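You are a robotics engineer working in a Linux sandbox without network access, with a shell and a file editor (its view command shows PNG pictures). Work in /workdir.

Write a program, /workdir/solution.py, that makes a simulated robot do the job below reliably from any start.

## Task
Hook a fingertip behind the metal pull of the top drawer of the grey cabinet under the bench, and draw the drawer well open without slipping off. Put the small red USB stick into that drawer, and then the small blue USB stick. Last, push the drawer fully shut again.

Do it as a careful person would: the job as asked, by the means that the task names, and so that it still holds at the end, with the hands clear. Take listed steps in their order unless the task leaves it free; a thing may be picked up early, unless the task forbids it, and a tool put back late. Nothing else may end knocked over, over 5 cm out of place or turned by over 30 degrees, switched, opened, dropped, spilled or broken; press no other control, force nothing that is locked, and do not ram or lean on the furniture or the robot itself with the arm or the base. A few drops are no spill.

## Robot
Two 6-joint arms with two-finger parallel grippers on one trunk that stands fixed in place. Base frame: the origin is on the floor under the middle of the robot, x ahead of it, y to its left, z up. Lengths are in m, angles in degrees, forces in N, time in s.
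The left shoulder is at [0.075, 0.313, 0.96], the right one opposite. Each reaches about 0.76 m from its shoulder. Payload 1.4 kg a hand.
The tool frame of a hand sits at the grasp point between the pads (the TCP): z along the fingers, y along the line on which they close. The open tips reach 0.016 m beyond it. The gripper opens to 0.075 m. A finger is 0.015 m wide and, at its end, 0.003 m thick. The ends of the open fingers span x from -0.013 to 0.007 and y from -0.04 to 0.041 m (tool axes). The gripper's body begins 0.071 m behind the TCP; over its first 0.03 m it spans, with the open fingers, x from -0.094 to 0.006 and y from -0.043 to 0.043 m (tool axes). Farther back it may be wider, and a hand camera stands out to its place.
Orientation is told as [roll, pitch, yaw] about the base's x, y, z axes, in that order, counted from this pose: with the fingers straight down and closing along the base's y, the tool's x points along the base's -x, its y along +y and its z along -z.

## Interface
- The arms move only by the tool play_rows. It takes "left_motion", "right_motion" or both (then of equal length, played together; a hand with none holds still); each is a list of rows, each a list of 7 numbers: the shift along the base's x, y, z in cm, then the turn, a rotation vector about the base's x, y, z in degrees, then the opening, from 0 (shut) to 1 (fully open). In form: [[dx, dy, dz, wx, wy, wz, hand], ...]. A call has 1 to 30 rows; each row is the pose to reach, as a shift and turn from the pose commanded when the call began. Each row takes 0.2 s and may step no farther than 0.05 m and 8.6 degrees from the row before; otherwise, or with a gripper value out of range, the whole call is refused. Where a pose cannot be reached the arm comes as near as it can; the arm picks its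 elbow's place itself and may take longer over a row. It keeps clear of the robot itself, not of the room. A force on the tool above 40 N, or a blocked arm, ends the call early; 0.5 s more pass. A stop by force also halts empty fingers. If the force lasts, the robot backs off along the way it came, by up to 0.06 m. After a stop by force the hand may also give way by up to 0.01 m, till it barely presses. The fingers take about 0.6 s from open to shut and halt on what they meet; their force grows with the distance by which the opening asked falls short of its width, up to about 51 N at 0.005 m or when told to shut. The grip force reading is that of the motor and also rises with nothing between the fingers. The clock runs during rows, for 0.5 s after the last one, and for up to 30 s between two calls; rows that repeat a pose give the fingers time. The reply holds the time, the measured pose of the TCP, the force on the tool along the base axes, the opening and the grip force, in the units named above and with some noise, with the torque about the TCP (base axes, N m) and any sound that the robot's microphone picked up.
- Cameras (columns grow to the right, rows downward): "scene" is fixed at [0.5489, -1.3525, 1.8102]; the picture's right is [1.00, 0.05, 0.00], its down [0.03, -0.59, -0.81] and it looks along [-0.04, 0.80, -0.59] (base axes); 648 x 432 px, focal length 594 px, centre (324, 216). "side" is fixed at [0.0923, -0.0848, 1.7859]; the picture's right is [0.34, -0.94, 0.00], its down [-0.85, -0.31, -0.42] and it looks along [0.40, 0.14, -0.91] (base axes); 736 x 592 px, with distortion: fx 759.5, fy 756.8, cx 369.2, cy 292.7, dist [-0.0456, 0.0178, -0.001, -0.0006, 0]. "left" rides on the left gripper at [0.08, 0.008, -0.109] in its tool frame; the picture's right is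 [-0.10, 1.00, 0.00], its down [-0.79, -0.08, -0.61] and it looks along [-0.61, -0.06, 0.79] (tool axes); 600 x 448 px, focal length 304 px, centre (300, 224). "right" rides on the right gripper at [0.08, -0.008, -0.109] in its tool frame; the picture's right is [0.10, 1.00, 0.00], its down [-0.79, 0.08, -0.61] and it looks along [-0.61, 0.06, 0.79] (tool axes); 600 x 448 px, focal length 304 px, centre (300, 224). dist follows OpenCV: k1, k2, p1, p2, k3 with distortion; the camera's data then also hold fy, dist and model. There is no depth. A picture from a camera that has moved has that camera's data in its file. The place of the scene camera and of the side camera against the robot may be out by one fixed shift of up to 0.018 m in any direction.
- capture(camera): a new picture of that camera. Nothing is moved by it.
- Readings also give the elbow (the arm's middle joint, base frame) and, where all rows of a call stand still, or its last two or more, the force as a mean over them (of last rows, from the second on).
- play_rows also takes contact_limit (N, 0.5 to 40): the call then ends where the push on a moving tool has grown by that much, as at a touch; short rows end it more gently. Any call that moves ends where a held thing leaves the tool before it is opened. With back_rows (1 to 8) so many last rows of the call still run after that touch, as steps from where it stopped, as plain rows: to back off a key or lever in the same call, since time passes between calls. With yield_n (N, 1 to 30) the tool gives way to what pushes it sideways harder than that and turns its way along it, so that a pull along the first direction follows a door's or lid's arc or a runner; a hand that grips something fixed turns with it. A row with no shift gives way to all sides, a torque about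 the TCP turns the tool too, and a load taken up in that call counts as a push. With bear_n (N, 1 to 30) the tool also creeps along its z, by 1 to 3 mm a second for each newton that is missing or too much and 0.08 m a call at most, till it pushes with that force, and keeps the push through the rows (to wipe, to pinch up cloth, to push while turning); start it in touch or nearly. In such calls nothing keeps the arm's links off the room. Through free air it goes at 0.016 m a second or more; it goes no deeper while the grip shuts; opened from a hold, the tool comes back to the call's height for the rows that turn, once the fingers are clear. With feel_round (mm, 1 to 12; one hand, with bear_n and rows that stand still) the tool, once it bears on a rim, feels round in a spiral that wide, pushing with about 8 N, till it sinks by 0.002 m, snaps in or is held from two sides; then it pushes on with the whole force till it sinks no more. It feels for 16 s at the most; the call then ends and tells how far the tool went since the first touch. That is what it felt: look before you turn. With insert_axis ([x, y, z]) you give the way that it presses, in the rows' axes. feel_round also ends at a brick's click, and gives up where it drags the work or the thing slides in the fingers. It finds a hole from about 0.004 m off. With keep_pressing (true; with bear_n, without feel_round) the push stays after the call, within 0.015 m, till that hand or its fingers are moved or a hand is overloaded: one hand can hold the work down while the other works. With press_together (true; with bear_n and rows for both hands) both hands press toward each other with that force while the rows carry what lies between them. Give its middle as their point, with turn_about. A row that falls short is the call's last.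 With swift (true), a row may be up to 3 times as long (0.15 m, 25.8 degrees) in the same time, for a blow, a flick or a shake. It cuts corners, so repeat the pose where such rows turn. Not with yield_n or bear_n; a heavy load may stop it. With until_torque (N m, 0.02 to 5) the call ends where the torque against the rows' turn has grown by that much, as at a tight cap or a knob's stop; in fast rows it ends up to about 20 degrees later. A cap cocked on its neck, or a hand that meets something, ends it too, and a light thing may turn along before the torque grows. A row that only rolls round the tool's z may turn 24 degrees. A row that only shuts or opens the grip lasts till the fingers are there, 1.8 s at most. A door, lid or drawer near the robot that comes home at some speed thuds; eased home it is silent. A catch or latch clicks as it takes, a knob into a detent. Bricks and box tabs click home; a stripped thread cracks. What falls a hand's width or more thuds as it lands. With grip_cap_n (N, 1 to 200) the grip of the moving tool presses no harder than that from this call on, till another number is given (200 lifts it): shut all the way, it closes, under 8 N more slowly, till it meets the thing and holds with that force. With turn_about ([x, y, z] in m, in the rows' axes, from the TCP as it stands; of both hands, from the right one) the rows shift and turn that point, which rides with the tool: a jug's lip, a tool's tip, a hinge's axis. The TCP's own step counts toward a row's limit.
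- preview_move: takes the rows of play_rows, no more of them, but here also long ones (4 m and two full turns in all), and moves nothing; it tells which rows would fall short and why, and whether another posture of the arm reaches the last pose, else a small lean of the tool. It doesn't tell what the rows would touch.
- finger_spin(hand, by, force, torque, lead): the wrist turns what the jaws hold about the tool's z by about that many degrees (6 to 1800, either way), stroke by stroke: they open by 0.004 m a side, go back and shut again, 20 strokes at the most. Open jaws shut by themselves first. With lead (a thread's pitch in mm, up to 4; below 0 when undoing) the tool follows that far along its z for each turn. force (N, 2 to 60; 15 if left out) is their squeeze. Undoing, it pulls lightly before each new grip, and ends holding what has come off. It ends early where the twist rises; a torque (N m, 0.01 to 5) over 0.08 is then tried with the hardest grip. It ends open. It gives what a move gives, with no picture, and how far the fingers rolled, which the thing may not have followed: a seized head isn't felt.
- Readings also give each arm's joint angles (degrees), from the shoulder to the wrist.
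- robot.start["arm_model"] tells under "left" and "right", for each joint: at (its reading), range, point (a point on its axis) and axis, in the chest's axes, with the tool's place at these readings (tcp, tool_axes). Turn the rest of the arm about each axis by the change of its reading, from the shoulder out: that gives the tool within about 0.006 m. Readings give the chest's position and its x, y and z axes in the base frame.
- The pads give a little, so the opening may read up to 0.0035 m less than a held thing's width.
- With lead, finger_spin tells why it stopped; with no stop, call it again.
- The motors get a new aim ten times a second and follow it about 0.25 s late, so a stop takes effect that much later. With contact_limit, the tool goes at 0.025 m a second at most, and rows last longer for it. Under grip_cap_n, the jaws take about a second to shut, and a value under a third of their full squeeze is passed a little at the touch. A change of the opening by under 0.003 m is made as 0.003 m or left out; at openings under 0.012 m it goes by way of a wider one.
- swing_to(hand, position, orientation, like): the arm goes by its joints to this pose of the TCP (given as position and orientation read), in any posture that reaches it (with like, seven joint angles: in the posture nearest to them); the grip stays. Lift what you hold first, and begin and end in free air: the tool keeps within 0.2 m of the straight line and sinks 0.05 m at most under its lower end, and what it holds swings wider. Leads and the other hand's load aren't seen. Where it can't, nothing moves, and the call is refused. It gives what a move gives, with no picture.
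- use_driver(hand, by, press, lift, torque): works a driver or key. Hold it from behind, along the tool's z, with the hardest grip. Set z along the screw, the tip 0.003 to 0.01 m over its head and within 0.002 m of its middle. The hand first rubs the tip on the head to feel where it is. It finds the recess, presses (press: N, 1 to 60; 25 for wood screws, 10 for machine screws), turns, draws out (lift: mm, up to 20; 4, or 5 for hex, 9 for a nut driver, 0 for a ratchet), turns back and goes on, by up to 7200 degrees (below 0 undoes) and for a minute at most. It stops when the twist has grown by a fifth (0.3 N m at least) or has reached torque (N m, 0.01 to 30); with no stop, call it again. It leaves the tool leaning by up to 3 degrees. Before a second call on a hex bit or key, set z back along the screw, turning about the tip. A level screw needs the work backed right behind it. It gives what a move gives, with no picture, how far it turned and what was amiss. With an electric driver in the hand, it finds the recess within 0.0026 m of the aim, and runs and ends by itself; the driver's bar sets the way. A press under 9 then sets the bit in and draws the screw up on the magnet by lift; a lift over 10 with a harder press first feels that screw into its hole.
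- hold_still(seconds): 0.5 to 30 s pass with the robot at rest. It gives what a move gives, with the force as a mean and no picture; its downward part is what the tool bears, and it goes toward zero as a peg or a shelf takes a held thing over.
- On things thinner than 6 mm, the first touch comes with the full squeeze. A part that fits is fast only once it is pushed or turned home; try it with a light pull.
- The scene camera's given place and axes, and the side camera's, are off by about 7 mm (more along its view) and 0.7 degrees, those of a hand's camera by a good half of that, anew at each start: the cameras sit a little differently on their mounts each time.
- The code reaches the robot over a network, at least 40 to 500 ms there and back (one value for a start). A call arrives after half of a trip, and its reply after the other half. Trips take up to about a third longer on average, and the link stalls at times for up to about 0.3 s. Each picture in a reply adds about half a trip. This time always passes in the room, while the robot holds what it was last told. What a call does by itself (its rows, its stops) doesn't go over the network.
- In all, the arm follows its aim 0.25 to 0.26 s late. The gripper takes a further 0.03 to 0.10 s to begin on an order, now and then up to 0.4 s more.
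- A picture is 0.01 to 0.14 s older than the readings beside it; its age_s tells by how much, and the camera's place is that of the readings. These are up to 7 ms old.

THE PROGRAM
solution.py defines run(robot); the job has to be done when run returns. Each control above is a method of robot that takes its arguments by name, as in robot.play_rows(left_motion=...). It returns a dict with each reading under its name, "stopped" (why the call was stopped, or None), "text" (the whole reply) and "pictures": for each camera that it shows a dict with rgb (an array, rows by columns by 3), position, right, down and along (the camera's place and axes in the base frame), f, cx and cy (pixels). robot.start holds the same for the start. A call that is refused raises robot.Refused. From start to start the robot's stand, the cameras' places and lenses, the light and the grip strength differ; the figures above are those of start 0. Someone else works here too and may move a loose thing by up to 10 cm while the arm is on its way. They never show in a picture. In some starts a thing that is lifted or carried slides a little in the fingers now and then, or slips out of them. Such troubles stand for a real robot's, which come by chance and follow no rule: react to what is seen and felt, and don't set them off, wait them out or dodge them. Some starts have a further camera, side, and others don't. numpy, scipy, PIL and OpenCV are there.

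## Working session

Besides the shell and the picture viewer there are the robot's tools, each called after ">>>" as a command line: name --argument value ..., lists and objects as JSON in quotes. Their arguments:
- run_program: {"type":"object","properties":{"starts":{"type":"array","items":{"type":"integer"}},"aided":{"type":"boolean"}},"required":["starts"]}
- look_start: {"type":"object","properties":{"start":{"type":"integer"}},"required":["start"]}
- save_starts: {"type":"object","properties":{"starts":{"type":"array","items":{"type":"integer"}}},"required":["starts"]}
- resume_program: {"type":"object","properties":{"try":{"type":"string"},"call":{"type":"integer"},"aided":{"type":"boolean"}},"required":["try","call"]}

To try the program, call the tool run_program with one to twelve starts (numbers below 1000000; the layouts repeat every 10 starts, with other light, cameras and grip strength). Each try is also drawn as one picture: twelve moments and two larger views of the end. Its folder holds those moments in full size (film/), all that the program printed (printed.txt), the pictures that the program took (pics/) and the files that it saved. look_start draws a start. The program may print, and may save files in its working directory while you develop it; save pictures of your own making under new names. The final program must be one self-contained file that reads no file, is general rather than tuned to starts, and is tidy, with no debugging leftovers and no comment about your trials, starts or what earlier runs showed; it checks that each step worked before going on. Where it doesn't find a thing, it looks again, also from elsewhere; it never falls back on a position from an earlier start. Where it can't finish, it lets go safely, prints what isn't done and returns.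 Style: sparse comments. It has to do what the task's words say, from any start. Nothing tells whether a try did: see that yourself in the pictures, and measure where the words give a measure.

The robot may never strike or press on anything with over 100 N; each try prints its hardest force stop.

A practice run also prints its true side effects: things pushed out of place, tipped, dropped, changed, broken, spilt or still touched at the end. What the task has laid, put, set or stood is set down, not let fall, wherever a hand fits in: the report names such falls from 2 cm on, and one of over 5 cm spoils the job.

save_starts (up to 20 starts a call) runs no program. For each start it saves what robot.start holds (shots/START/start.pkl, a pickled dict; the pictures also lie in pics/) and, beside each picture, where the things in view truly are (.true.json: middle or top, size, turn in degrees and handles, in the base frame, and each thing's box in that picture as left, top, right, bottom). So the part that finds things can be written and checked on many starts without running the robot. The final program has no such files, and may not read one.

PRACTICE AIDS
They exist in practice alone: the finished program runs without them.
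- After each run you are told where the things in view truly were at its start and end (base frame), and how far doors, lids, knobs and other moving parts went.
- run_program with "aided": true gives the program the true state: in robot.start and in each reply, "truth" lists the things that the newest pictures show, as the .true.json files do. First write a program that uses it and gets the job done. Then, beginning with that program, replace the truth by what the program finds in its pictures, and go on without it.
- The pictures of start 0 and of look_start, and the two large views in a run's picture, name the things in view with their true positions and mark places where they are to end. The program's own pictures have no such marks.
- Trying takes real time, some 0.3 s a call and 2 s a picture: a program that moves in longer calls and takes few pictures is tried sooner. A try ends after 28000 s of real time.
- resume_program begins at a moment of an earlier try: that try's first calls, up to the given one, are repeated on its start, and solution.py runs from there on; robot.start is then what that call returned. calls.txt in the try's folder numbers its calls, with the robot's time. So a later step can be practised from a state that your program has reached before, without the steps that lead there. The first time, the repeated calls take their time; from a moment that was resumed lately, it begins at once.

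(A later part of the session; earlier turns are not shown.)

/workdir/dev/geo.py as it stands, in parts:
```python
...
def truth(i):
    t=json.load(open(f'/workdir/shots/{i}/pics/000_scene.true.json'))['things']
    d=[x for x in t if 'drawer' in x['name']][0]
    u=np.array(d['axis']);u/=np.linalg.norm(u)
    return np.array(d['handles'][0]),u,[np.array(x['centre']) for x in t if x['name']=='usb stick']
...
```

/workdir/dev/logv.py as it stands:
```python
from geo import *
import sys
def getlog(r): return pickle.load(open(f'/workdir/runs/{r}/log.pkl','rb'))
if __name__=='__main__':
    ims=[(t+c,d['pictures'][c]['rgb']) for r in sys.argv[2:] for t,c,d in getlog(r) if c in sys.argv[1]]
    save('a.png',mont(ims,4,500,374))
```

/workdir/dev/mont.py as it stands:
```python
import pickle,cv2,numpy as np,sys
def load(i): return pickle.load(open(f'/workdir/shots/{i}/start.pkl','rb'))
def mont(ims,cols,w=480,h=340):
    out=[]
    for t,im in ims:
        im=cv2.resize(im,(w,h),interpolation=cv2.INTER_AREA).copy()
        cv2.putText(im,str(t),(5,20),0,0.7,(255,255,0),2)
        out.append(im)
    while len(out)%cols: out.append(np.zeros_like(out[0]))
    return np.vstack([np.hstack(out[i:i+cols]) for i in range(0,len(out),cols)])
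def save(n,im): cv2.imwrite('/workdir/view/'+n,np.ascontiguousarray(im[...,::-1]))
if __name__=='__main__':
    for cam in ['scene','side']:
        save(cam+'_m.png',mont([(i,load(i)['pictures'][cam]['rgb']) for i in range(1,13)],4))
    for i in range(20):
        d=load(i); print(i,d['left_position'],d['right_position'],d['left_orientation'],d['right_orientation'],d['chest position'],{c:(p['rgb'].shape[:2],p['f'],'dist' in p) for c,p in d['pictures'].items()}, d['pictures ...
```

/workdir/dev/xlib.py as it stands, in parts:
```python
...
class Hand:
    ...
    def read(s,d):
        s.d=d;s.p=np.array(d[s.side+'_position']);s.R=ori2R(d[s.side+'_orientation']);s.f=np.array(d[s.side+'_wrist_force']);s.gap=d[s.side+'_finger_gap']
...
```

View /workdir/view/a.png

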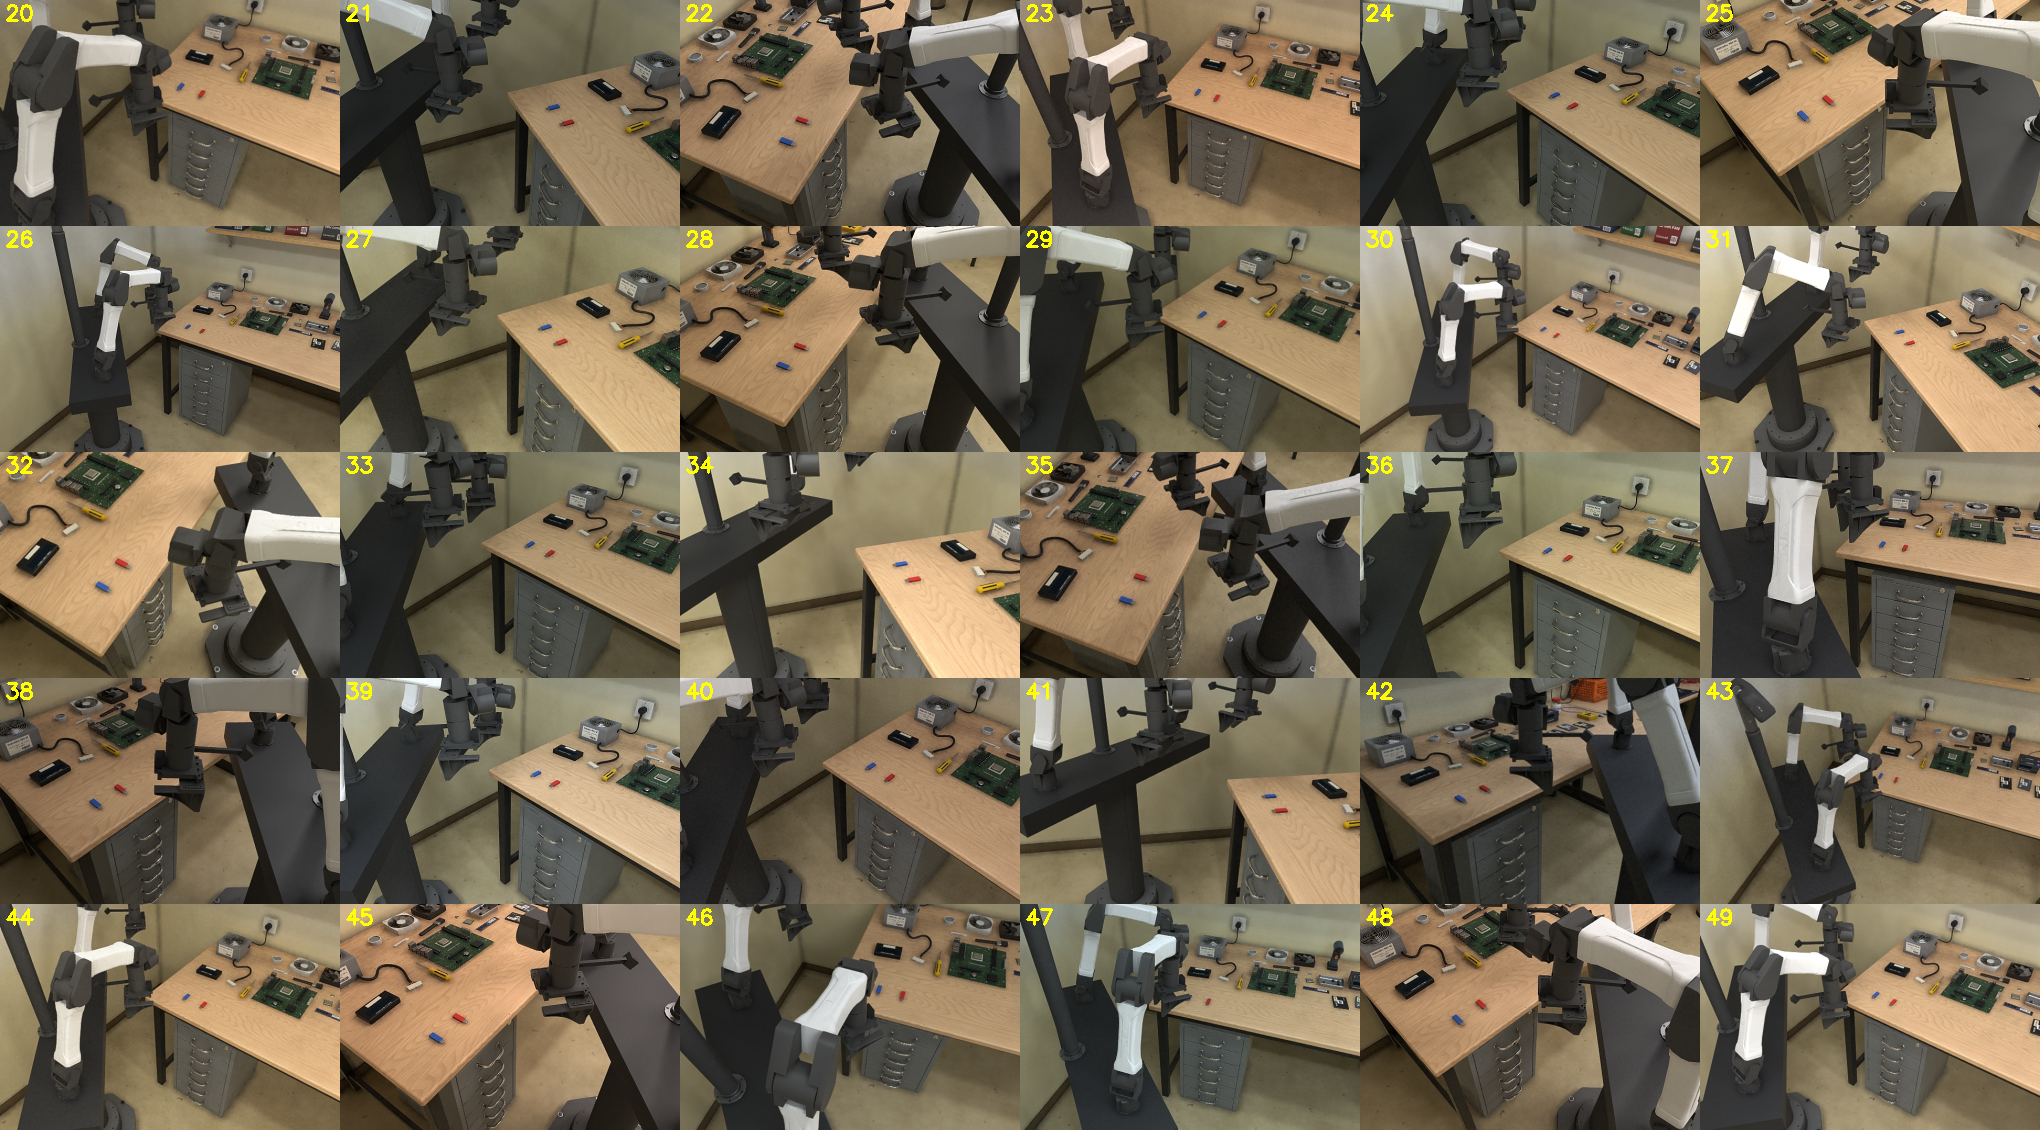

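```bash
cd /workdir/dev; cat > p1.py <<'E'
"""Open the cabinet's top drawer with a hooked fingertip, put the red and then the blue USB stick in, and shut it."""
import itertools

import cv2
import numpy as np
from scipy import ndimage
from scipy.spatial.transform import Rotation

X, Y, Z = np.eye(3)
DOWNWARD = np.diag([-1.0, 1.0, -1.0])
RNG = np.random.default_rng(0)

# Furniture dimensions in the cabinet frame: origin on the floor under the middle of the front,
# x out of the front, y to the right, z up.
PULL_Z, PULL_OUT, PULL_RADIUS = 0.552, 0.04, 0.005
BOW = [(0.0, 0.055), (0.018, 0.052), (0.029, 0.048), (0.036, 0.037), (0.04, 0.015)]
BOW = BOW + [(x, -y) for x, y in BOW[::-1]]
DRAWERS, PITCH, FRONT_TOP, FRONT_HALF, FRONT_THICK = 6, 0.096, 0.5986, 0.156, 0.018
CASE_HALF, CASE_TOP = 0.1795, 0.62
TRAY_HALF, TRAY_FLOOR, TRAY_RIM = 0.14, 0.516, 0.58
BENCH_OUT, BENCH_UNDER, BENCH_TOP, BENCH_END = 0.05, 0.71, 0.74, -0.32
APRON_OUT, APRON_UNDER = 0.03, 0.665
STICK = np.array([0.041, 0.018, 0.009])

# Gripper dimensions in the tool frame.
FULL_GAP, TIP = 0.075, 0.016


class Trouble(Exception):
    pass


def unit(v):
    return v / np.maximum(np.linalg.norm(v, axis=-1, keepdims=True), 1e-12)


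def turn(axis, degrees):
    return Rotation.from_rotvec(np.multiply.outer(degrees, axis), degrees=True).as_matrix()


def turn_between(a, b):
    return Rotation.from_matrix(b @ np.swapaxes(a, -1, -2)).as_rotvec(degrees=True)


def polyline(corners, step):
    corners = np.asarray(corners, float)
    run = np.r_[0, np.cumsum(np.linalg.norm(np.diff(corners, axis=0), axis=1))]
    at = np.linspace(0, run[-1], int(run[-1] / step) + 2)
    return np.stack([np.interp(at, run, c) for c in corners.T], axis=1)


def grid(*values):
    return np.array(list(itertools.product(*values)), float).T


class Frame:
    def __init__(self, origin, axes):
        self.origin, self.axes = np.asarray(origin, float), np.asarray(axes, float)

    def out(self, local):
        return np.asarray(local) @ self.axes.T + self.origin

    def into(self, points):
        return (np.asarray(points) - self.origin) @ self.axes

    def moved(self, shift, rotvec=(0, 0, 0), pivot=0.0):
        rot = Rotation.from_rotvec(rotvec, degrees=True).as_matrix()
        return Frame(rot @ (self.origin - pivot) + pivot + shift, rot @ self.axes)

    def levelled(self, anchor):
        axes = turn(Z, np.degrees(np.arctan2(-self.axes[0, 1], self.axes[1, 1])))
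        return Frame(self.out(anchor) - axes @ anchor, axes)


E
cat > p2.py <<'E'
# ---------------------------------------------------------------- seeing

EDGE, RISE, SEAM, BAR = range(4)


class View:
    """A picture with its camera; `shut_off` marks the pixels that the gripper covers."""

    def __init__(self, picture, shift=0.0):
        self.rgb = np.asarray(picture["rgb"]).astype(np.float32)
        self.grey = np.log(self.rgb.mean(axis=2) + 10)
        self.camera = Frame(np.asarray(picture["position"]) + shift,
                            np.array([picture["right"], picture["down"], picture["along"]]).T)
        self.focal = np.array([picture["f"], picture.get("fy", picture["f"])])
        self.centre = np.array([picture["cx"], picture["cy"]])
        self.dist = np.asarray(picture.get("dist", np.zeros(5)), float)
        self.shut_off = np.zeros(self.grey.shape, np.float32)

    def project(self, points):
        local = self.camera.into(points)
        flat = np.clip(local[..., :2] / np.maximum(local[..., 2:], 1e-3), -3, 3)
        r2 = (flat ** 2).sum(axis=-1, keepdims=True)
        return flat * (1 + self.dist[0] * r2 + self.dist[1] * r2 ** 2) * self.focal + self.centre

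    def on_level(self, pixels, height):
        flat = (np.asarray(pixels, float) - self.centre) / self.focal
        flat = flat / (1 + self.dist[0] * (flat ** 2).sum(axis=-1, keepdims=True))
        ray = flat @ self.camera.axes[:, :2].T + self.camera.axes[:, 2]
        return self.camera.origin + ray * (height - self.camera.origin[2]) / np.minimum(ray[..., 2:], -1e-3)

    def sees(self, pixels):
        return sample(1 - self.shut_off, pixels) > 0.99


def sample(image, pixels, border=cv2.BORDER_CONSTANT):
    pixels = np.asarray(pixels, np.float32)
    found = cv2.remap(image, pixels.reshape(-1, pixels.shape[-2], 2), None, cv2.INTER_LINEAR, borderMode=border)
    return found.reshape(pixels.shape[:-1] + image.shape[2:])


def strokes(corners, step, kind, radius=0.0, slides=0):
    """Rows of: middle (3), direction (3), kind, radius, whether it rides with the top drawer."""
    points = polyline(corners, step)
    extra = np.tile([kind, radius, slides], (len(points) - 1, 1))
    return np.c_[(points[1:] + points[:-1]) / 2, unit(np.diff(points, axis=0)), extra]


def responses(image, pixels, along, kind, width, reach):
    """How much each stroke looks like its kind at half-pixel offsets across it."""
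    across = along[:, ::-1] * [-1, 1]
    pad = 2 * int(width.max() * 1.5 + 4)
    offsets = np.arange(-2 * reach - pad, 2 * reach + pad + 1) / 2
    line = pixels[:, None] + offsets[:, None] * across[:, None]
    profile = np.mean([sample(image, line + s * along[:, None], cv2.BORDER_REPLICATE) for s in (-2.4, -1.2, 0, 1.2, 2.4)], axis=0)
    profile = ndimage.gaussian_filter1d(profile, 1.0, axis=1)
    middle = np.arange(pad, len(offsets) - pad)

    def at(offset):
        steps = np.round(2 * offset * np.ones(len(pixels))).astype(int)
        return np.take_along_axis(profile, middle + steps[:, None], axis=1)

    slope = at(1.0) - at(-1.0)
    left, right = at(-width - 2.0), at(width + 2.0)
    inner = (at(-0.6 * width) + at(0.0) + at(0.6 * width)) / 3
    kind = kind[:, None]
    value = np.select([kind == EDGE, kind == RISE, kind == SEAM],
                      [np.abs(slope) / 0.15, slope / 0.2, (np.minimum(left, right) - at(0.0)) / 0.05],
                      (inner - 0.75 * np.maximum(left, right) - 0.25 * np.minimum(left, right)) / 0.15)
    value = np.maximum(value, 0)
    return value / (1 + ndimage.maximum_filter1d(value, 13, axis=1))


def fit_strokes(view, model, place, spread, hidden=None, image=None):
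    """Find the parameters of place(params) -> (points, directions) that lay the model on the picture.

    `spread` is their prior standard deviation about zero. Returns them and the match of each stroke seen.
    """
    image = view.grey if image is None else image
    spread = np.asarray(spread, float)
    best, cover = np.zeros(len(spread)), np.eye(len(spread))
    for reach, blurs in ((60, (5, 5, 4, 3, 3)), (16, (3, 2, 2, 1.5, 1.5, 1)), (6, (1, 0.7, 0.7, 0.5, 0.5, 0.5, 0.5))):
        points, directions = place(best * spread)
        pixels = view.project(points)
        along = view.project(points + 1e-3 * directions) - pixels
        scale = view.focal[0] / np.maximum(view.camera.into(points)[:, 2], 0.03)
        seen = view.sees(pixels) & (np.linalg.norm(along, axis=1) > 2e-4 * scale)
        if hidden is not None:
            seen &= ~hidden
        if seen.sum() < 12:
            return best * spread, np.full(len(model), np.nan)
        pixels, along = pixels[seen], unit(along[seen])
        across = along[:, ::-1] * [-1, 1]
        slope = np.array([((view.project(place((best + d) * spread)[0][seen]) - pixels) * across).sum(axis=1) / 0.01
                          for d in 0.01 * np.eye(len(spread))])
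        table = responses(image, pixels, along, model[seen, 6], np.minimum((model[:, 7] * scale)[seen], 25), reach)
        rows = np.arange(len(table)) * table.shape[1]
        elite = best[None]
        for blur in blurs:
            soft = ndimage.gaussian_filter1d(ndimage.maximum_filter1d(table, 2 * int(blur) + 1, axis=1), 2 * blur, axis=1)
            soft[:, [0, -1]] = 0.5 * soft.mean(axis=1, keepdims=True)
            count = 6000 if reach > 20 else 1500
            tries = elite[RNG.integers(len(elite), size=count)] + RNG.multivariate_normal(0 * best, cover, count)
            tries = np.r_[elite, tries]
            index = np.clip((2 * (tries - best) @ slope + 2 * reach + 0.5).astype(int), 0, 4 * reach)
            score = soft.ravel()[index + rows].sum(axis=1) - 0.7 * (tries ** 2).sum(axis=1)
            order = np.argsort(-score)[:40]
            elite = tries[order]
            cover = 0.5 * np.atleast_2d(np.cov(elite.T)) + 1e-7 * np.eye(len(best))
        best, cover = elite[0], 3 * cover
    match = np.full(len(model), np.nan)
    match[seen] = table.ravel()[index[order[0]] + rows]
    return best * spread, match


def quality(match):
    return np.nansum(match) / (np.isfinite(match).sum() + 10)


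def bow_strokes(height, step, slides=0):
    return strokes([(x, y, height) for x, y in BOW[2:-2]], step, BAR, PULL_RADIUS, slides)


def cabinet_strokes():
    parts = [strokes([(0, -CASE_HALF, CASE_TOP), (0, CASE_HALF, CASE_TOP)], 0.02, EDGE),
             strokes([(BENCH_OUT, -0.3, BENCH_UNDER), (BENCH_OUT, 0.4, BENCH_UNDER)], 0.025, EDGE)]
    for k in range(DRAWERS):
        top, step = FRONT_TOP - k * PITCH, 0.008 + 0.004 * k
        parts.append(bow_strokes(PULL_Z - k * PITCH, step / 2, k == 0))
        parts.append(strokes([(0, -FRONT_HALF, top), (0, FRONT_HALF, top)], step, SEAM, 0.001))
        for side in (-1, 1):
            parts.append(strokes([(0, side * FRONT_HALF, top), (0, side * FRONT_HALF, top - PITCH)], step, SEAM, 0.0007))
            parts.append(strokes([(0, side * CASE_HALF, top), (0, side * CASE_HALF, top - PITCH)], step, EDGE))
            if k < 2:
                ring = np.linspace(0, 2 * np.pi, 13)
                rose = np.c_[0 * ring, side * 0.0555 + 0.0095 * np.cos(ring), PULL_Z - k * PITCH + 0.0095 * np.sin(ring)]
                parts.append(strokes(rose, step / 2, EDGE, 0, k == 0))
    return np.concatenate(parts)


def behind_bench(eye, points):
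    hidden = np.zeros(len(points), bool)
    for out, under in ((BENCH_OUT, BENCH_UNDER), (APRON_OUT, APRON_UNDER)):
        if eye[2] > under:
            share = (under - points[:, 2]) / np.maximum(eye[2] - points[:, 2], 1e-6)
            hidden |= (points[:, 2] < under - 0.01) & (points[:, 0] + share * (eye[0] - points[:, 0]) < out)
    return hidden


def fit_cabinet(view, frame, pivot, shift, degrees, model=None):
    model = cabinet_strokes() if model is None else model

    def place(x):
        moved = frame.moved(x[:3], x[3:6], pivot)
        return moved.out(model[:, :3]), model[:, 3:6] @ moved.axes.T

    hidden = behind_bench(frame.into(view.camera.origin), model[:, :3])
    x, match = fit_strokes(view, model, place, np.r_[shift * np.ones(3), degrees * np.ones(3)], hidden)
    return frame.moved(x[:3], x[3:6], pivot), match


def cabinet_guesses(view, count=3):
    """Places and headings at which a stack of bright bows hangs under a bench edge."""
    cell = 0.005
    ground = np.stack(np.meshgrid(np.arange(0.0, 1.1, cell), np.arange(-0.9, 0.9, cell), [0.0], indexing="ij"), -1)[:, :, 0]
    smooth = cv2.GaussianBlur(view.grey, (0, 0), 0.8)
    bright = cv2.morphologyEx(smooth, cv2.MORPH_TOPHAT, cv2.getStructuringElement(cv2.MORPH_ELLIPSE, (9, 9)))
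    bright = cv2.GaussianBlur(np.minimum(bright / 0.35, 1) * (1 - view.shut_off), (0, 0), 1.0)
    bow = np.c_[polyline(BOW, 0.008), np.zeros(len(polyline(BOW, 0.008)))]
    edge = polyline([(BENCH_OUT, -0.28, 0), (BENCH_OUT, 0.28, 0)], 0.04)
    plain = np.array([(0, y, 0) for y in (-0.13, -0.11, -0.09, 0.09, 0.11, 0.13)])

    def gather(image, offsets):
        padded, (h, w) = np.pad(image, 70), image.shape
        return np.array([padded[i:i + h, j:j + w] for i, j in np.round(offsets[:, :2] / cell).astype(int) + 70])

    found = []
    for rise in np.arange(-0.03, 0.031, 0.012):
        levels = [sample(bright, view.project(ground + (PULL_Z + rise - k * PITCH / 2) * Z)) for k in range(2 * DRAWERS)]
        on, between = sum(levels[::2]), sum(levels[1::2])
        pixels = view.project(ground + (BENCH_UNDER + rise) * Z)
        top = np.where(view.sees(pixels), sample(smooth, pixels), np.nan)
        for heading in np.arange(95, 266, 5):
            axes = turn(Z, heading)
            drop = gather(top, (edge - 0.015 * X) @ axes.T) - gather(top, (edge + 0.015 * X) @ axes.T)
            score = (gather(on - 0.5 * between, bow @ axes.T).mean(axis=0) - gather(on + between, plain @ axes.T).mean(axis=0) / 2
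                     + 2 * (drop > 0.3).mean(axis=0))
            score[((view.camera.origin - ground) @ axes[:, 0] < 0.05) | (ground @ axes[:, 0] > -0.25)] = -9
            spot = np.unravel_index(np.argmax(score), score.shape)
            found.append((score[spot], Frame(ground[spot] + rise * Z, axes)))
    guesses = []
    for _, frame in sorted(found, key=lambda item: -item[0]):
        if all(np.linalg.norm(frame.origin - g.origin) > 0.05 or frame.axes[:, 0] @ g.axes[:, 0] < 0.98 for g in guesses):
            guesses.append(frame)
    return guesses[:count]


E
cat > t1.py <<'E'
import time,sys
from geo import load,truth,save,mont,ori2R
exec(open('p1.py').read()+open('p2.py').read())
np.set_printoptions(precision=3,suppress=True,linewidth=200)
def trueframe(i):
    h,u,st=truth(i);return Frame(h*[1,1,0]-u*.04,np.array([u,np.cross(Z,u),Z]).T)
def err(T,f):
    return (T.into(f.out([.04,0,PULL_Z]))-[.04,0,PULL_Z])*1000, turn_between(T.axes,f.axes)@T.axes
def overlay(v,pts,match,s=2):
    im=cv2.resize((255*(v.rgb/255)**.7).astype(np.uint8),None,fx=s,fy=s,interpolation=cv2.INTER_CUBIC)
    for p,m in zip(v.project(pts),match):
        if np.isfinite(m):cv2.circle(im,tuple(np.round((p+.5)*s-.5).astype(int).tolist()),1,(int(255*(1-min(1,m*2))),int(255*min(1,m*2)),0),-1)
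    return im
if __name__=='__main__':
  for i in range(int(sys.argv[2]),int(sys.argv[3])):
    v=View(load(i)['pictures'][sys.argv[1]]);T=trueframe(i);t=time.time()
    G=cabinet_guesses(v);t1=time.time()-t;o=f'{i} {t1:.1f}s'
    for g in G:
        f,m=fit_cabinet(v,g,g.out([0,0,.5]),.015,np.array([1,1,4]));e=err(T,f)
        o+=f' | {e[0].round()} {e[1].round(0)} q{quality(m):.2f} n{np.isfinite(m).sum()}'
    print(o,f'{time.time()-t-t1:.1f}',flush=True)
E
python3 t1.py scene 0 12
```

```text
0 1.1s | [-0.  1. -1.] [-1.  0. -1.] q0.30 n473 | [21. 17. 25.] [-0.  0. -1.] q0.34 n473 | [ -6. -16. -17.] [-0. -1. 13.] q0.23 n473 0.5
1 1.1s | [38. 20. 35.] [-0.  0. -2.] q0.27 n376 | [ 24.  10. -14.] [-1.  0. -1.] q0.30 n377 | [25. 10. -6.] [-1. -1. -2.] q0.24 n429 0.5
2 1.1s | [-10.  -8. -14.] [-0.  0.  0.] q0.49 n473 | [ -7.  -6. -10.] [-1.  0.  2.] q0.36 n473 | [-16.  -6. -21.] [-0. -0. -1.] q0.46 n473 0.6
3 1.0s | [ 0. 28.  6.] [ 0.  0. -1.] q0.46 n472 | [-29.  23. -17.] [-0. -0.  0.] q0.33 n473 | [15. 29. 18.] [ 0.  1. -4.] q0.39 n472 0.5
4 1.0s | [  7. -26. -17.] [-0.  1.  1.] q0.29 n371 | [112.  24.  -7.] [ -0.  -0. -28.] q0.23 n57 | [ 72. -54. -28.] [ -0.  -0. -28.] q0.28 n67 0.2
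5 1.0s | [17.  5. 13.] [0. 0. 1.] q0.31 n445 | [  2.  25. -27.] [ 0. -0. -0.] q0.31 n446 | [-23. 397.  -7.] [-1.  1.  8.] q0.11 n230 0.4
6 0.9s | [  3.  -5. -10.] [-0.  0. -0.] q0.35 n473 | [24. -1. 23.] [-0.  0. -3.] q0.30 n473 | [  1. -10.  -7.] [ 0. -1. -3.] q0.30 n473 0.5
7 0.9s | [ -5.  -6. -15.] [ 0. -0.  0.] q0.22 n284 | [ 6. 19.  7.] [ 0.  0. -0.] q0.35 n279 | [ 28.  -5. -30.] [ -0.   0. -10.] q0.32 n77 0.2
8 1.0s | [ -9.   9. -22.] [-0. -0. -1.] q0.41 n455 | [7. 0. 7.] [0. 0. 1.] q0.40 n455 | [ -2.  11. -15.] [-0.  0.  1.] q0.30 n455 0.5
9 1.0s | [26.  3.  9.] [-0. -0. -3.] q0.37 n473 | [17.  2. -7.] [-0. -0. -1.] q0.37 n473 | [33.  4. 14.] [-0.  1. -5.] q0.31 n455 0.5
10 1.0s | [63. 19. 12.] [-0.  0. -2.] q0.32 n468 | [ 35.   5. -24.] [-0. -1. -0.] q0.39 n468 | [61. 19.  7.] [-0. -0. -4.] q0.29 n466 0.5
11 1.0s | [ 7.  3. -8.] [-0. -0.  0.] q0.31 n455 | [22.  5. 23.] [ 0.  0. -2.] q0.33 n455 | [ 8.  0. -4.] [ 0. -0. -2.] q0.32 n455 0.5
```

```bash
cd /workdir/dev; python3 - <<'E'
s=open('p2.py').read()
a=s.index('def fit_strokes');b=s.index('def quality')
s=s[:a]+'''def climb(table, slope, origin, tries, blurs):
    """Mean-shift each try uphill on the strokes' response tables, keeping the better half at each blur."""
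    size = table.shape[1]
    rows = np.arange(len(table)) * size
    pairs = (slope[:, None] * slope[None]).reshape(-1, len(table)).T

    def read(values, tries):
        at = np.clip(2 * (tries - origin) @ slope + (size - 1) / 2, 0, size - 1.001)
        low = at.astype(int)
        return values.ravel()[low + rows] * (low + 1 - at) + values.ravel()[low + rows + 1] * (at - low)

    def ranked(values, tries):
        return tries[np.argsort(PRIOR / 2 * (tries ** 2).sum(axis=1) - read(values, tries).sum(axis=1))]

    for blur in blurs:
        soft = ndimage.gaussian_filter1d(table, 2 * blur, axis=1) * np.hypot(1, blur)
        soft[:, [0, -1]] = 0.5 * soft.mean(axis=1, keepdims=True)
        rise = 2 * ndimage.gaussian_filter1d(table, 2 * blur, axis=1, order=1) * np.hypot(1, blur)
        tries = ranked(soft, tries)[:96]
        for _ in range(10):
            stiff = (read(soft, tries) @ pairs).reshape(len(tries), len(origin), -1) / (1 + blur ** 2) / 1.5
            step = np.linalg.solve(stiff + PRIOR * np.eye(len(origin)), (read(rise, tries) @ slope.T - PRIOR * tries)[..., None])
            tries = tries + step[..., 0]
        tries = ranked(soft, tries)[:max(8, len(tries) // 2)]
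    return tries, read(table, tries[:1])[0]


def fit_strokes(view, model, place, spread, hidden=False, image=None):
    """Find the parameters of place(params) -> (points, directions) that lay the model on the picture.

    `spread` is their prior standard deviation about zero. Returns them and the match of each stroke seen.
    """
    image = view.grey if image is None else image
    spread = np.asarray(spread, float)
    best = np.zeros(len(spread))
    tries = RNG.normal(size=(3000, len(spread))) * RNG.uniform(0.2, 1.4, size=(3000, 1))
    match = np.full(len(model), np.nan)
    for reach, blurs in ((70, (5, 3, 2)), (24, (2, 1.2)), (8, (1.2, 0.6))):
        points, directions = place(best * spread)
        pixels = view.project(points)
        along = view.project(points + 1e-3 * directions) - pixels
        scale = view.focal[0] / np.maximum(view.camera.into(points)[:, 2], 0.03)
        seen = view.sees(pixels) & (np.linalg.norm(along, axis=1) > 2e-4 * scale) & np.logical_not(hidden)
        if seen.sum() < 12:
            return best * spread, match
        pixels, along = pixels[seen], unit(along[seen])
        across = along[:, ::-1] * [-1, 1]
        slope = np.array([((view.project(place((best + d) * spread)[0][seen]) - pixels) * across).sum(axis=1) / 0.01
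                          for d in 0.01 * np.eye(len(spread))])
        table = responses(image, pixels, along, model[seen, 6], np.minimum((model[:, 7] * scale)[seen], 25), reach)
        tries, fits = climb(table, slope, best, tries, blurs)
        best = tries[0]
    match[seen] = fits
    return best * spread, match


'''+s[b:]
s=s.replace("EDGE, RISE, SEAM, BAR = range(4)\n","EDGE, RISE, SEAM, BAR = range(4)\nPRIOR = 1.4\n")
open('p2.py','w').write(s)
E
python3 t1.py scene 0 12
cat > t2.py <<'E'
from t1 import *
from logv import getlog
GM=np.array([(226,192),(160,262),(95,338),(150,420),(160,448),(470,448),(500,405),(530,340),(485,268),(375,178),(365,225),(388,322),(300,325),(298,355),(242,358),(240,225)])
def handview(d,side):
    v=View(d['pictures'][side]);P=GM if side=='left' else GM*[-1,1]+[600,0]
    cv2.fillPoly(v.shut_off,[P.astype(np.int32)],1);v.shut_off=cv2.dilate(v.shut_off,np.ones((15,15)));return v
if __name__=='__main__':
  ims=[];M=cabinet_strokes()
  for r,i,side,n in[('002_start5',5,'right',5),('003_start7',7,'left',5),('003_start0',0,'left',5)]:
    T=trueframe(i)
    for t,c,d in [x for x in getlog(r) if x[1]==side][:n]:
        v=handview(d,side);tcp=v.camera.out([0,0,.136]);o=f'{r} {t:16s}'
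        for k in range(3):
            g=T.moved(RNG.normal(size=3)*.005)
            f,m=fit_cabinet(v,g,tcp,.01,3);e=err(T,f);o+=f' | {e[0].round(1)} {e[1].round(1)} q{quality(m):.2f}'
        print(o,np.isfinite(m).sum(),'at tcp',((T.into(tcp)-f.into(tcp))*1000).round(1));ims.append((t,overlay(v,f.out(M[:,:3]),m)))
  save('a.png',mont(ims[5:14],3,680,510))
E
python3 t2.py
```

```text
0 1.0s | [-2. -2. -8.] [-1.  1.  0.] q0.34 n473 | [27. 22. 32.] [-1.  1. -1.] q0.33 n473 | [-11.  -8. -20.] [-1.  0.  1.] q0.33 n473 0.3
1 1.1s | [36. 20. 27.] [-0. -1. -2.] q0.29 n373 | [29. 15.  5.] [-0. -1. -2.] q0.30 n375 | [31. 16. 12.] [-0. -1. -2.] q0.26 n426 0.3
2 1.3s | [ -7.  -9. -10.] [-0.  0.  0.] q0.49 n473 | [ -4. -10.  -8.] [-0.  0.  1.] q0.48 n473 | [ -9.  -8. -13.] [-0.  0.  0.] q0.49 n473 0.3
3 1.2s | [ 6. 30. 11.] [ 0.  1. -0.] q0.55 n472 | [-2. 28.  5.] [-0.  0. -0.] q0.49 n473 | [ 6. 29. 11.] [ 0.  1. -1.] q0.55 n472 0.3
4 1.2s | [  9. -23. -17.] [-1.  1.  1.] q0.31 n371 | [118.  31. -14.] [ -0.  -1. -28.] q0.28 n56 | [ 67. -63. -19.] [ -1.  -1. -28.] q0.32 n70 0.1
5 1.0s | [19.  1. 20.] [1. 0. 0.] q0.38 n445 | [ -4.  29. -33.] [ 0. -1. -2.] q0.38 n447 | [ -6. 401.  -3.] [-1.  1.  3.] q0.11 n230 0.2
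6 1.0s | [  3.  -5. -13.] [-0.  0.  0.] q0.36 n473 | [16. -5. 12.] [-0.  0. -3.] q0.35 n473 | [  2.  -5. -14.] [-0.  0.  0.] q0.36 n473 0.3
7 1.1s | [ -3.  -1. -11.] [ 1. -1. -0.] q0.36 n282 | [17. 26. 27.] [-2.  0.  1.] q0.33 n290 | [ 28.  -6. -31.] [-0.  0. -9.] q0.32 n79 0.2
8 1.1s | [ -6.   7. -15.] [-0. -0. -0.] q0.42 n455 | [ 3.  2. -6.] [1. 1. 0.] q0.43 n455 | [ 2.  3. -9.] [1. 1. 0.] q0.42 n455 0.3
9 1.0s | [29.  5. 14.] [-0. -0. -3.] q0.36 n473 | [26.  4.  9.] [-0. -0. -3.] q0.37 n473 | [28.  4. 11.] [-0. -0. -3.] q0.37 n455 0.3
10 1.0s | [54. 15.  2.] [-0. -1. -2.] q0.35 n466 | [ 33.   5. -27.] [-0. -0. -0.] q0.38 n468 | [46. 11. -9.] [-0. -1. -1.] q0.37 n468 0.3
11 1.0s | [  1.   2. -28.] [ 0. -0.  2.] q0.35 n455 | [25.  4. 23.] [-0.  1. -3.] q0.37 n455 | [21.  3. 16.] [-0.  0. -3.] q0.37 n455 0.2
002_start5 10_0.12          | [1.7 6.4 0.4] [ 0.9 -1.  -2.4] q0.42 | [-1.9  6.2 -7.3] [ 0.6 -0.8 -1. ] q0.44 | [-1.6  6.3 -6.8] [ 0.6 -0.8 -1.1] q0.44 452 at tcp [-3.7 -0.1 -3.4]
002_start5 0_0.12           | [-0.5  5.4 -8.8] [ 0.8 -0.9 -1.1] q0.51 | [-0.4  5.3 -8.8] [ 0.8 -0.9 -1.1] q0.51 | [-0.4  5.3 -8.7] [ 0.8 -0.9 -1.1] q0.51 389 at tcp [-2.1  0.1 -5.9]
002_start5 10_0.08          | [-0.6  1.3 -7. ] [ 0.5 -0.5 -1. ] q0.51 | [-0.6  1.2 -6.9] [ 0.5 -0.4 -1. ] q0.51 | [-0.6  1.2 -7. ] [ 0.6 -0.5 -1. ] q0.51 331 at tcp [-0.6 -2.  -5.5]
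002_start5 30_0.06          | [-1.2 -8.8 -7.4] [ 0.8 -1.1 -2.1] q0.52 | [-1.5 -4.5 -7.7] [ 0.3 -1.  -1.3] q0.55 | [-1.4 -4.5 -7.7] [ 0.3 -1.  -1.3] q0.55 225 at tcp [-2.1 -7.3 -5.8]
002_start5 45_0.05          | [-2.3 -6.7 -8.3] [-0.  -1.1 -1.1] q0.54 | [-2.8 -9.9 -8.4] [ 0.3 -1.4 -1.5] q0.53 | [ -2.8 -11.6  -8.4] [ 0.4 -1.4 -1.8] q0.53 167 at tcp [ -3.2 -15.   -5.7]
003_start7 0_0.17_0.3       | [ 5.1 21.6 -8.3] [ 2.2 -0.6 -1.8] q0.37 | [ 5.3 21.5 -7.9] [ 2.2 -0.6 -1.8] q0.37 | [ 5.2 21.5 -8. ] [ 2.2 -0.6 -1.8] q0.37 461 at tcp [ -2.7   3.8 -11.7]
003_start7 15_0.15_0.12     | [ 6.  13.9  1.3] [ 1.7 -0.6 -1.2] q0.43 | [ 5.7 13.9  1.2] [ 1.8 -0.6 -1.3] q0.43 | [ 6.  13.9  1.3] [ 1.7 -0.6 -1.2] q0.43 350 at tcp [3.  6.9 0.7]
003_start7 28_0.09_0.07     | [ 2.3 13.4  6. ] [ 1.8  0.1 -0.9] q0.46 | [ 2.3 13.7  6. ] [ 1.8  0.1 -0.9] q0.46 | [ 2.4 13.6  6.1] [ 1.8  0.1 -0.9] q0.46 169 at tcp [ 2.2 10.2  5.5]
003_start7 28_0.038_0.025   | [ 0.2 10.2  5.4] [ 2.2  0.5 -1.2] q0.39 | [ 0.1 10.   5.3] [ 2.3  0.5 -1.2] q0.39 | [ 0.2 10.   5.4] [ 2.4  0.5 -1.2] q0.38 190 at tcp [0.1 8.3 4.4]
003_start7 28_0.014_-0.022  | [1.8 8.5 9.6] [ 1.1  0.8 -0.8] q0.31 | [-2.9 10.6  4. ] [ 2.9  1.8 -2.6] q0.29 | [-2.9 10.5  4.1] [ 2.8  1.7 -2.5] q0.30 182 at tcp [-4.1 10.8  2.9]
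003_start0 0_0.17_0.3       | [ 20.9  19.1 -17.5] [ 1.6 -3.5 -0.9] q0.40 | [ 21.   19.1 -17.2] [ 1.6 -3.5 -0.9] q0.40 | [ 21.   19.1 -17.3] [ 1.6 -3.5 -0.9] q0.40 456 at tcp [ -1.9   7.3 -12. ]
003_start0 15_0.15_0.12     | [13.5 12.2 -9.1] [ 1.5 -3.3 -0.9] q0.46 | [13.6 12.2 -9.1] [ 1.5 -3.3 -0.9] q0.46 | [13.6 12.2 -9.1] [ 1.5 -3.3 -0.9] q0.46 343 at tcp [ 4.4  6.3 -2.9]
003_start0 28_0.09_0.07     | [ 9.8 14.3  1. ] [ 1.4 -1.9 -0.9] q0.51 | [ 9.9 14.   1.1] [ 1.4 -1.9 -0.9] q0.52 | [ 9.9 14.1  1. ] [ 1.4 -1.9 -0.9] q0.51 149 at tcp [ 7.3 11.1  3.4]
003_start0 28_0.038_0.025   | [7.9 9.9 1.7] [ 2.5 -1.2 -0.8] q0.36 | [7.9 9.9 1.7] [ 2.5 -1.2 -0.8] q0.36 | [7.9 9.7 1.7] [ 2.6 -1.2 -0.8] q0.36 174 at tcp [7.1 8.1 1.7]
003_start0 28_0.014_-0.022  | [ 1.7 10.8  4.4] [ 1.9 -2.9 -1.6] q0.33 | [ 1.6 15.5  4. ] [ 1.7 -2.6 -1.4] q0.32 | [2.1 6.4 2.3] [ 2.4 -1.3 -2.2] q0.36 160 at tcp [2.2 6.8 2.1]
```

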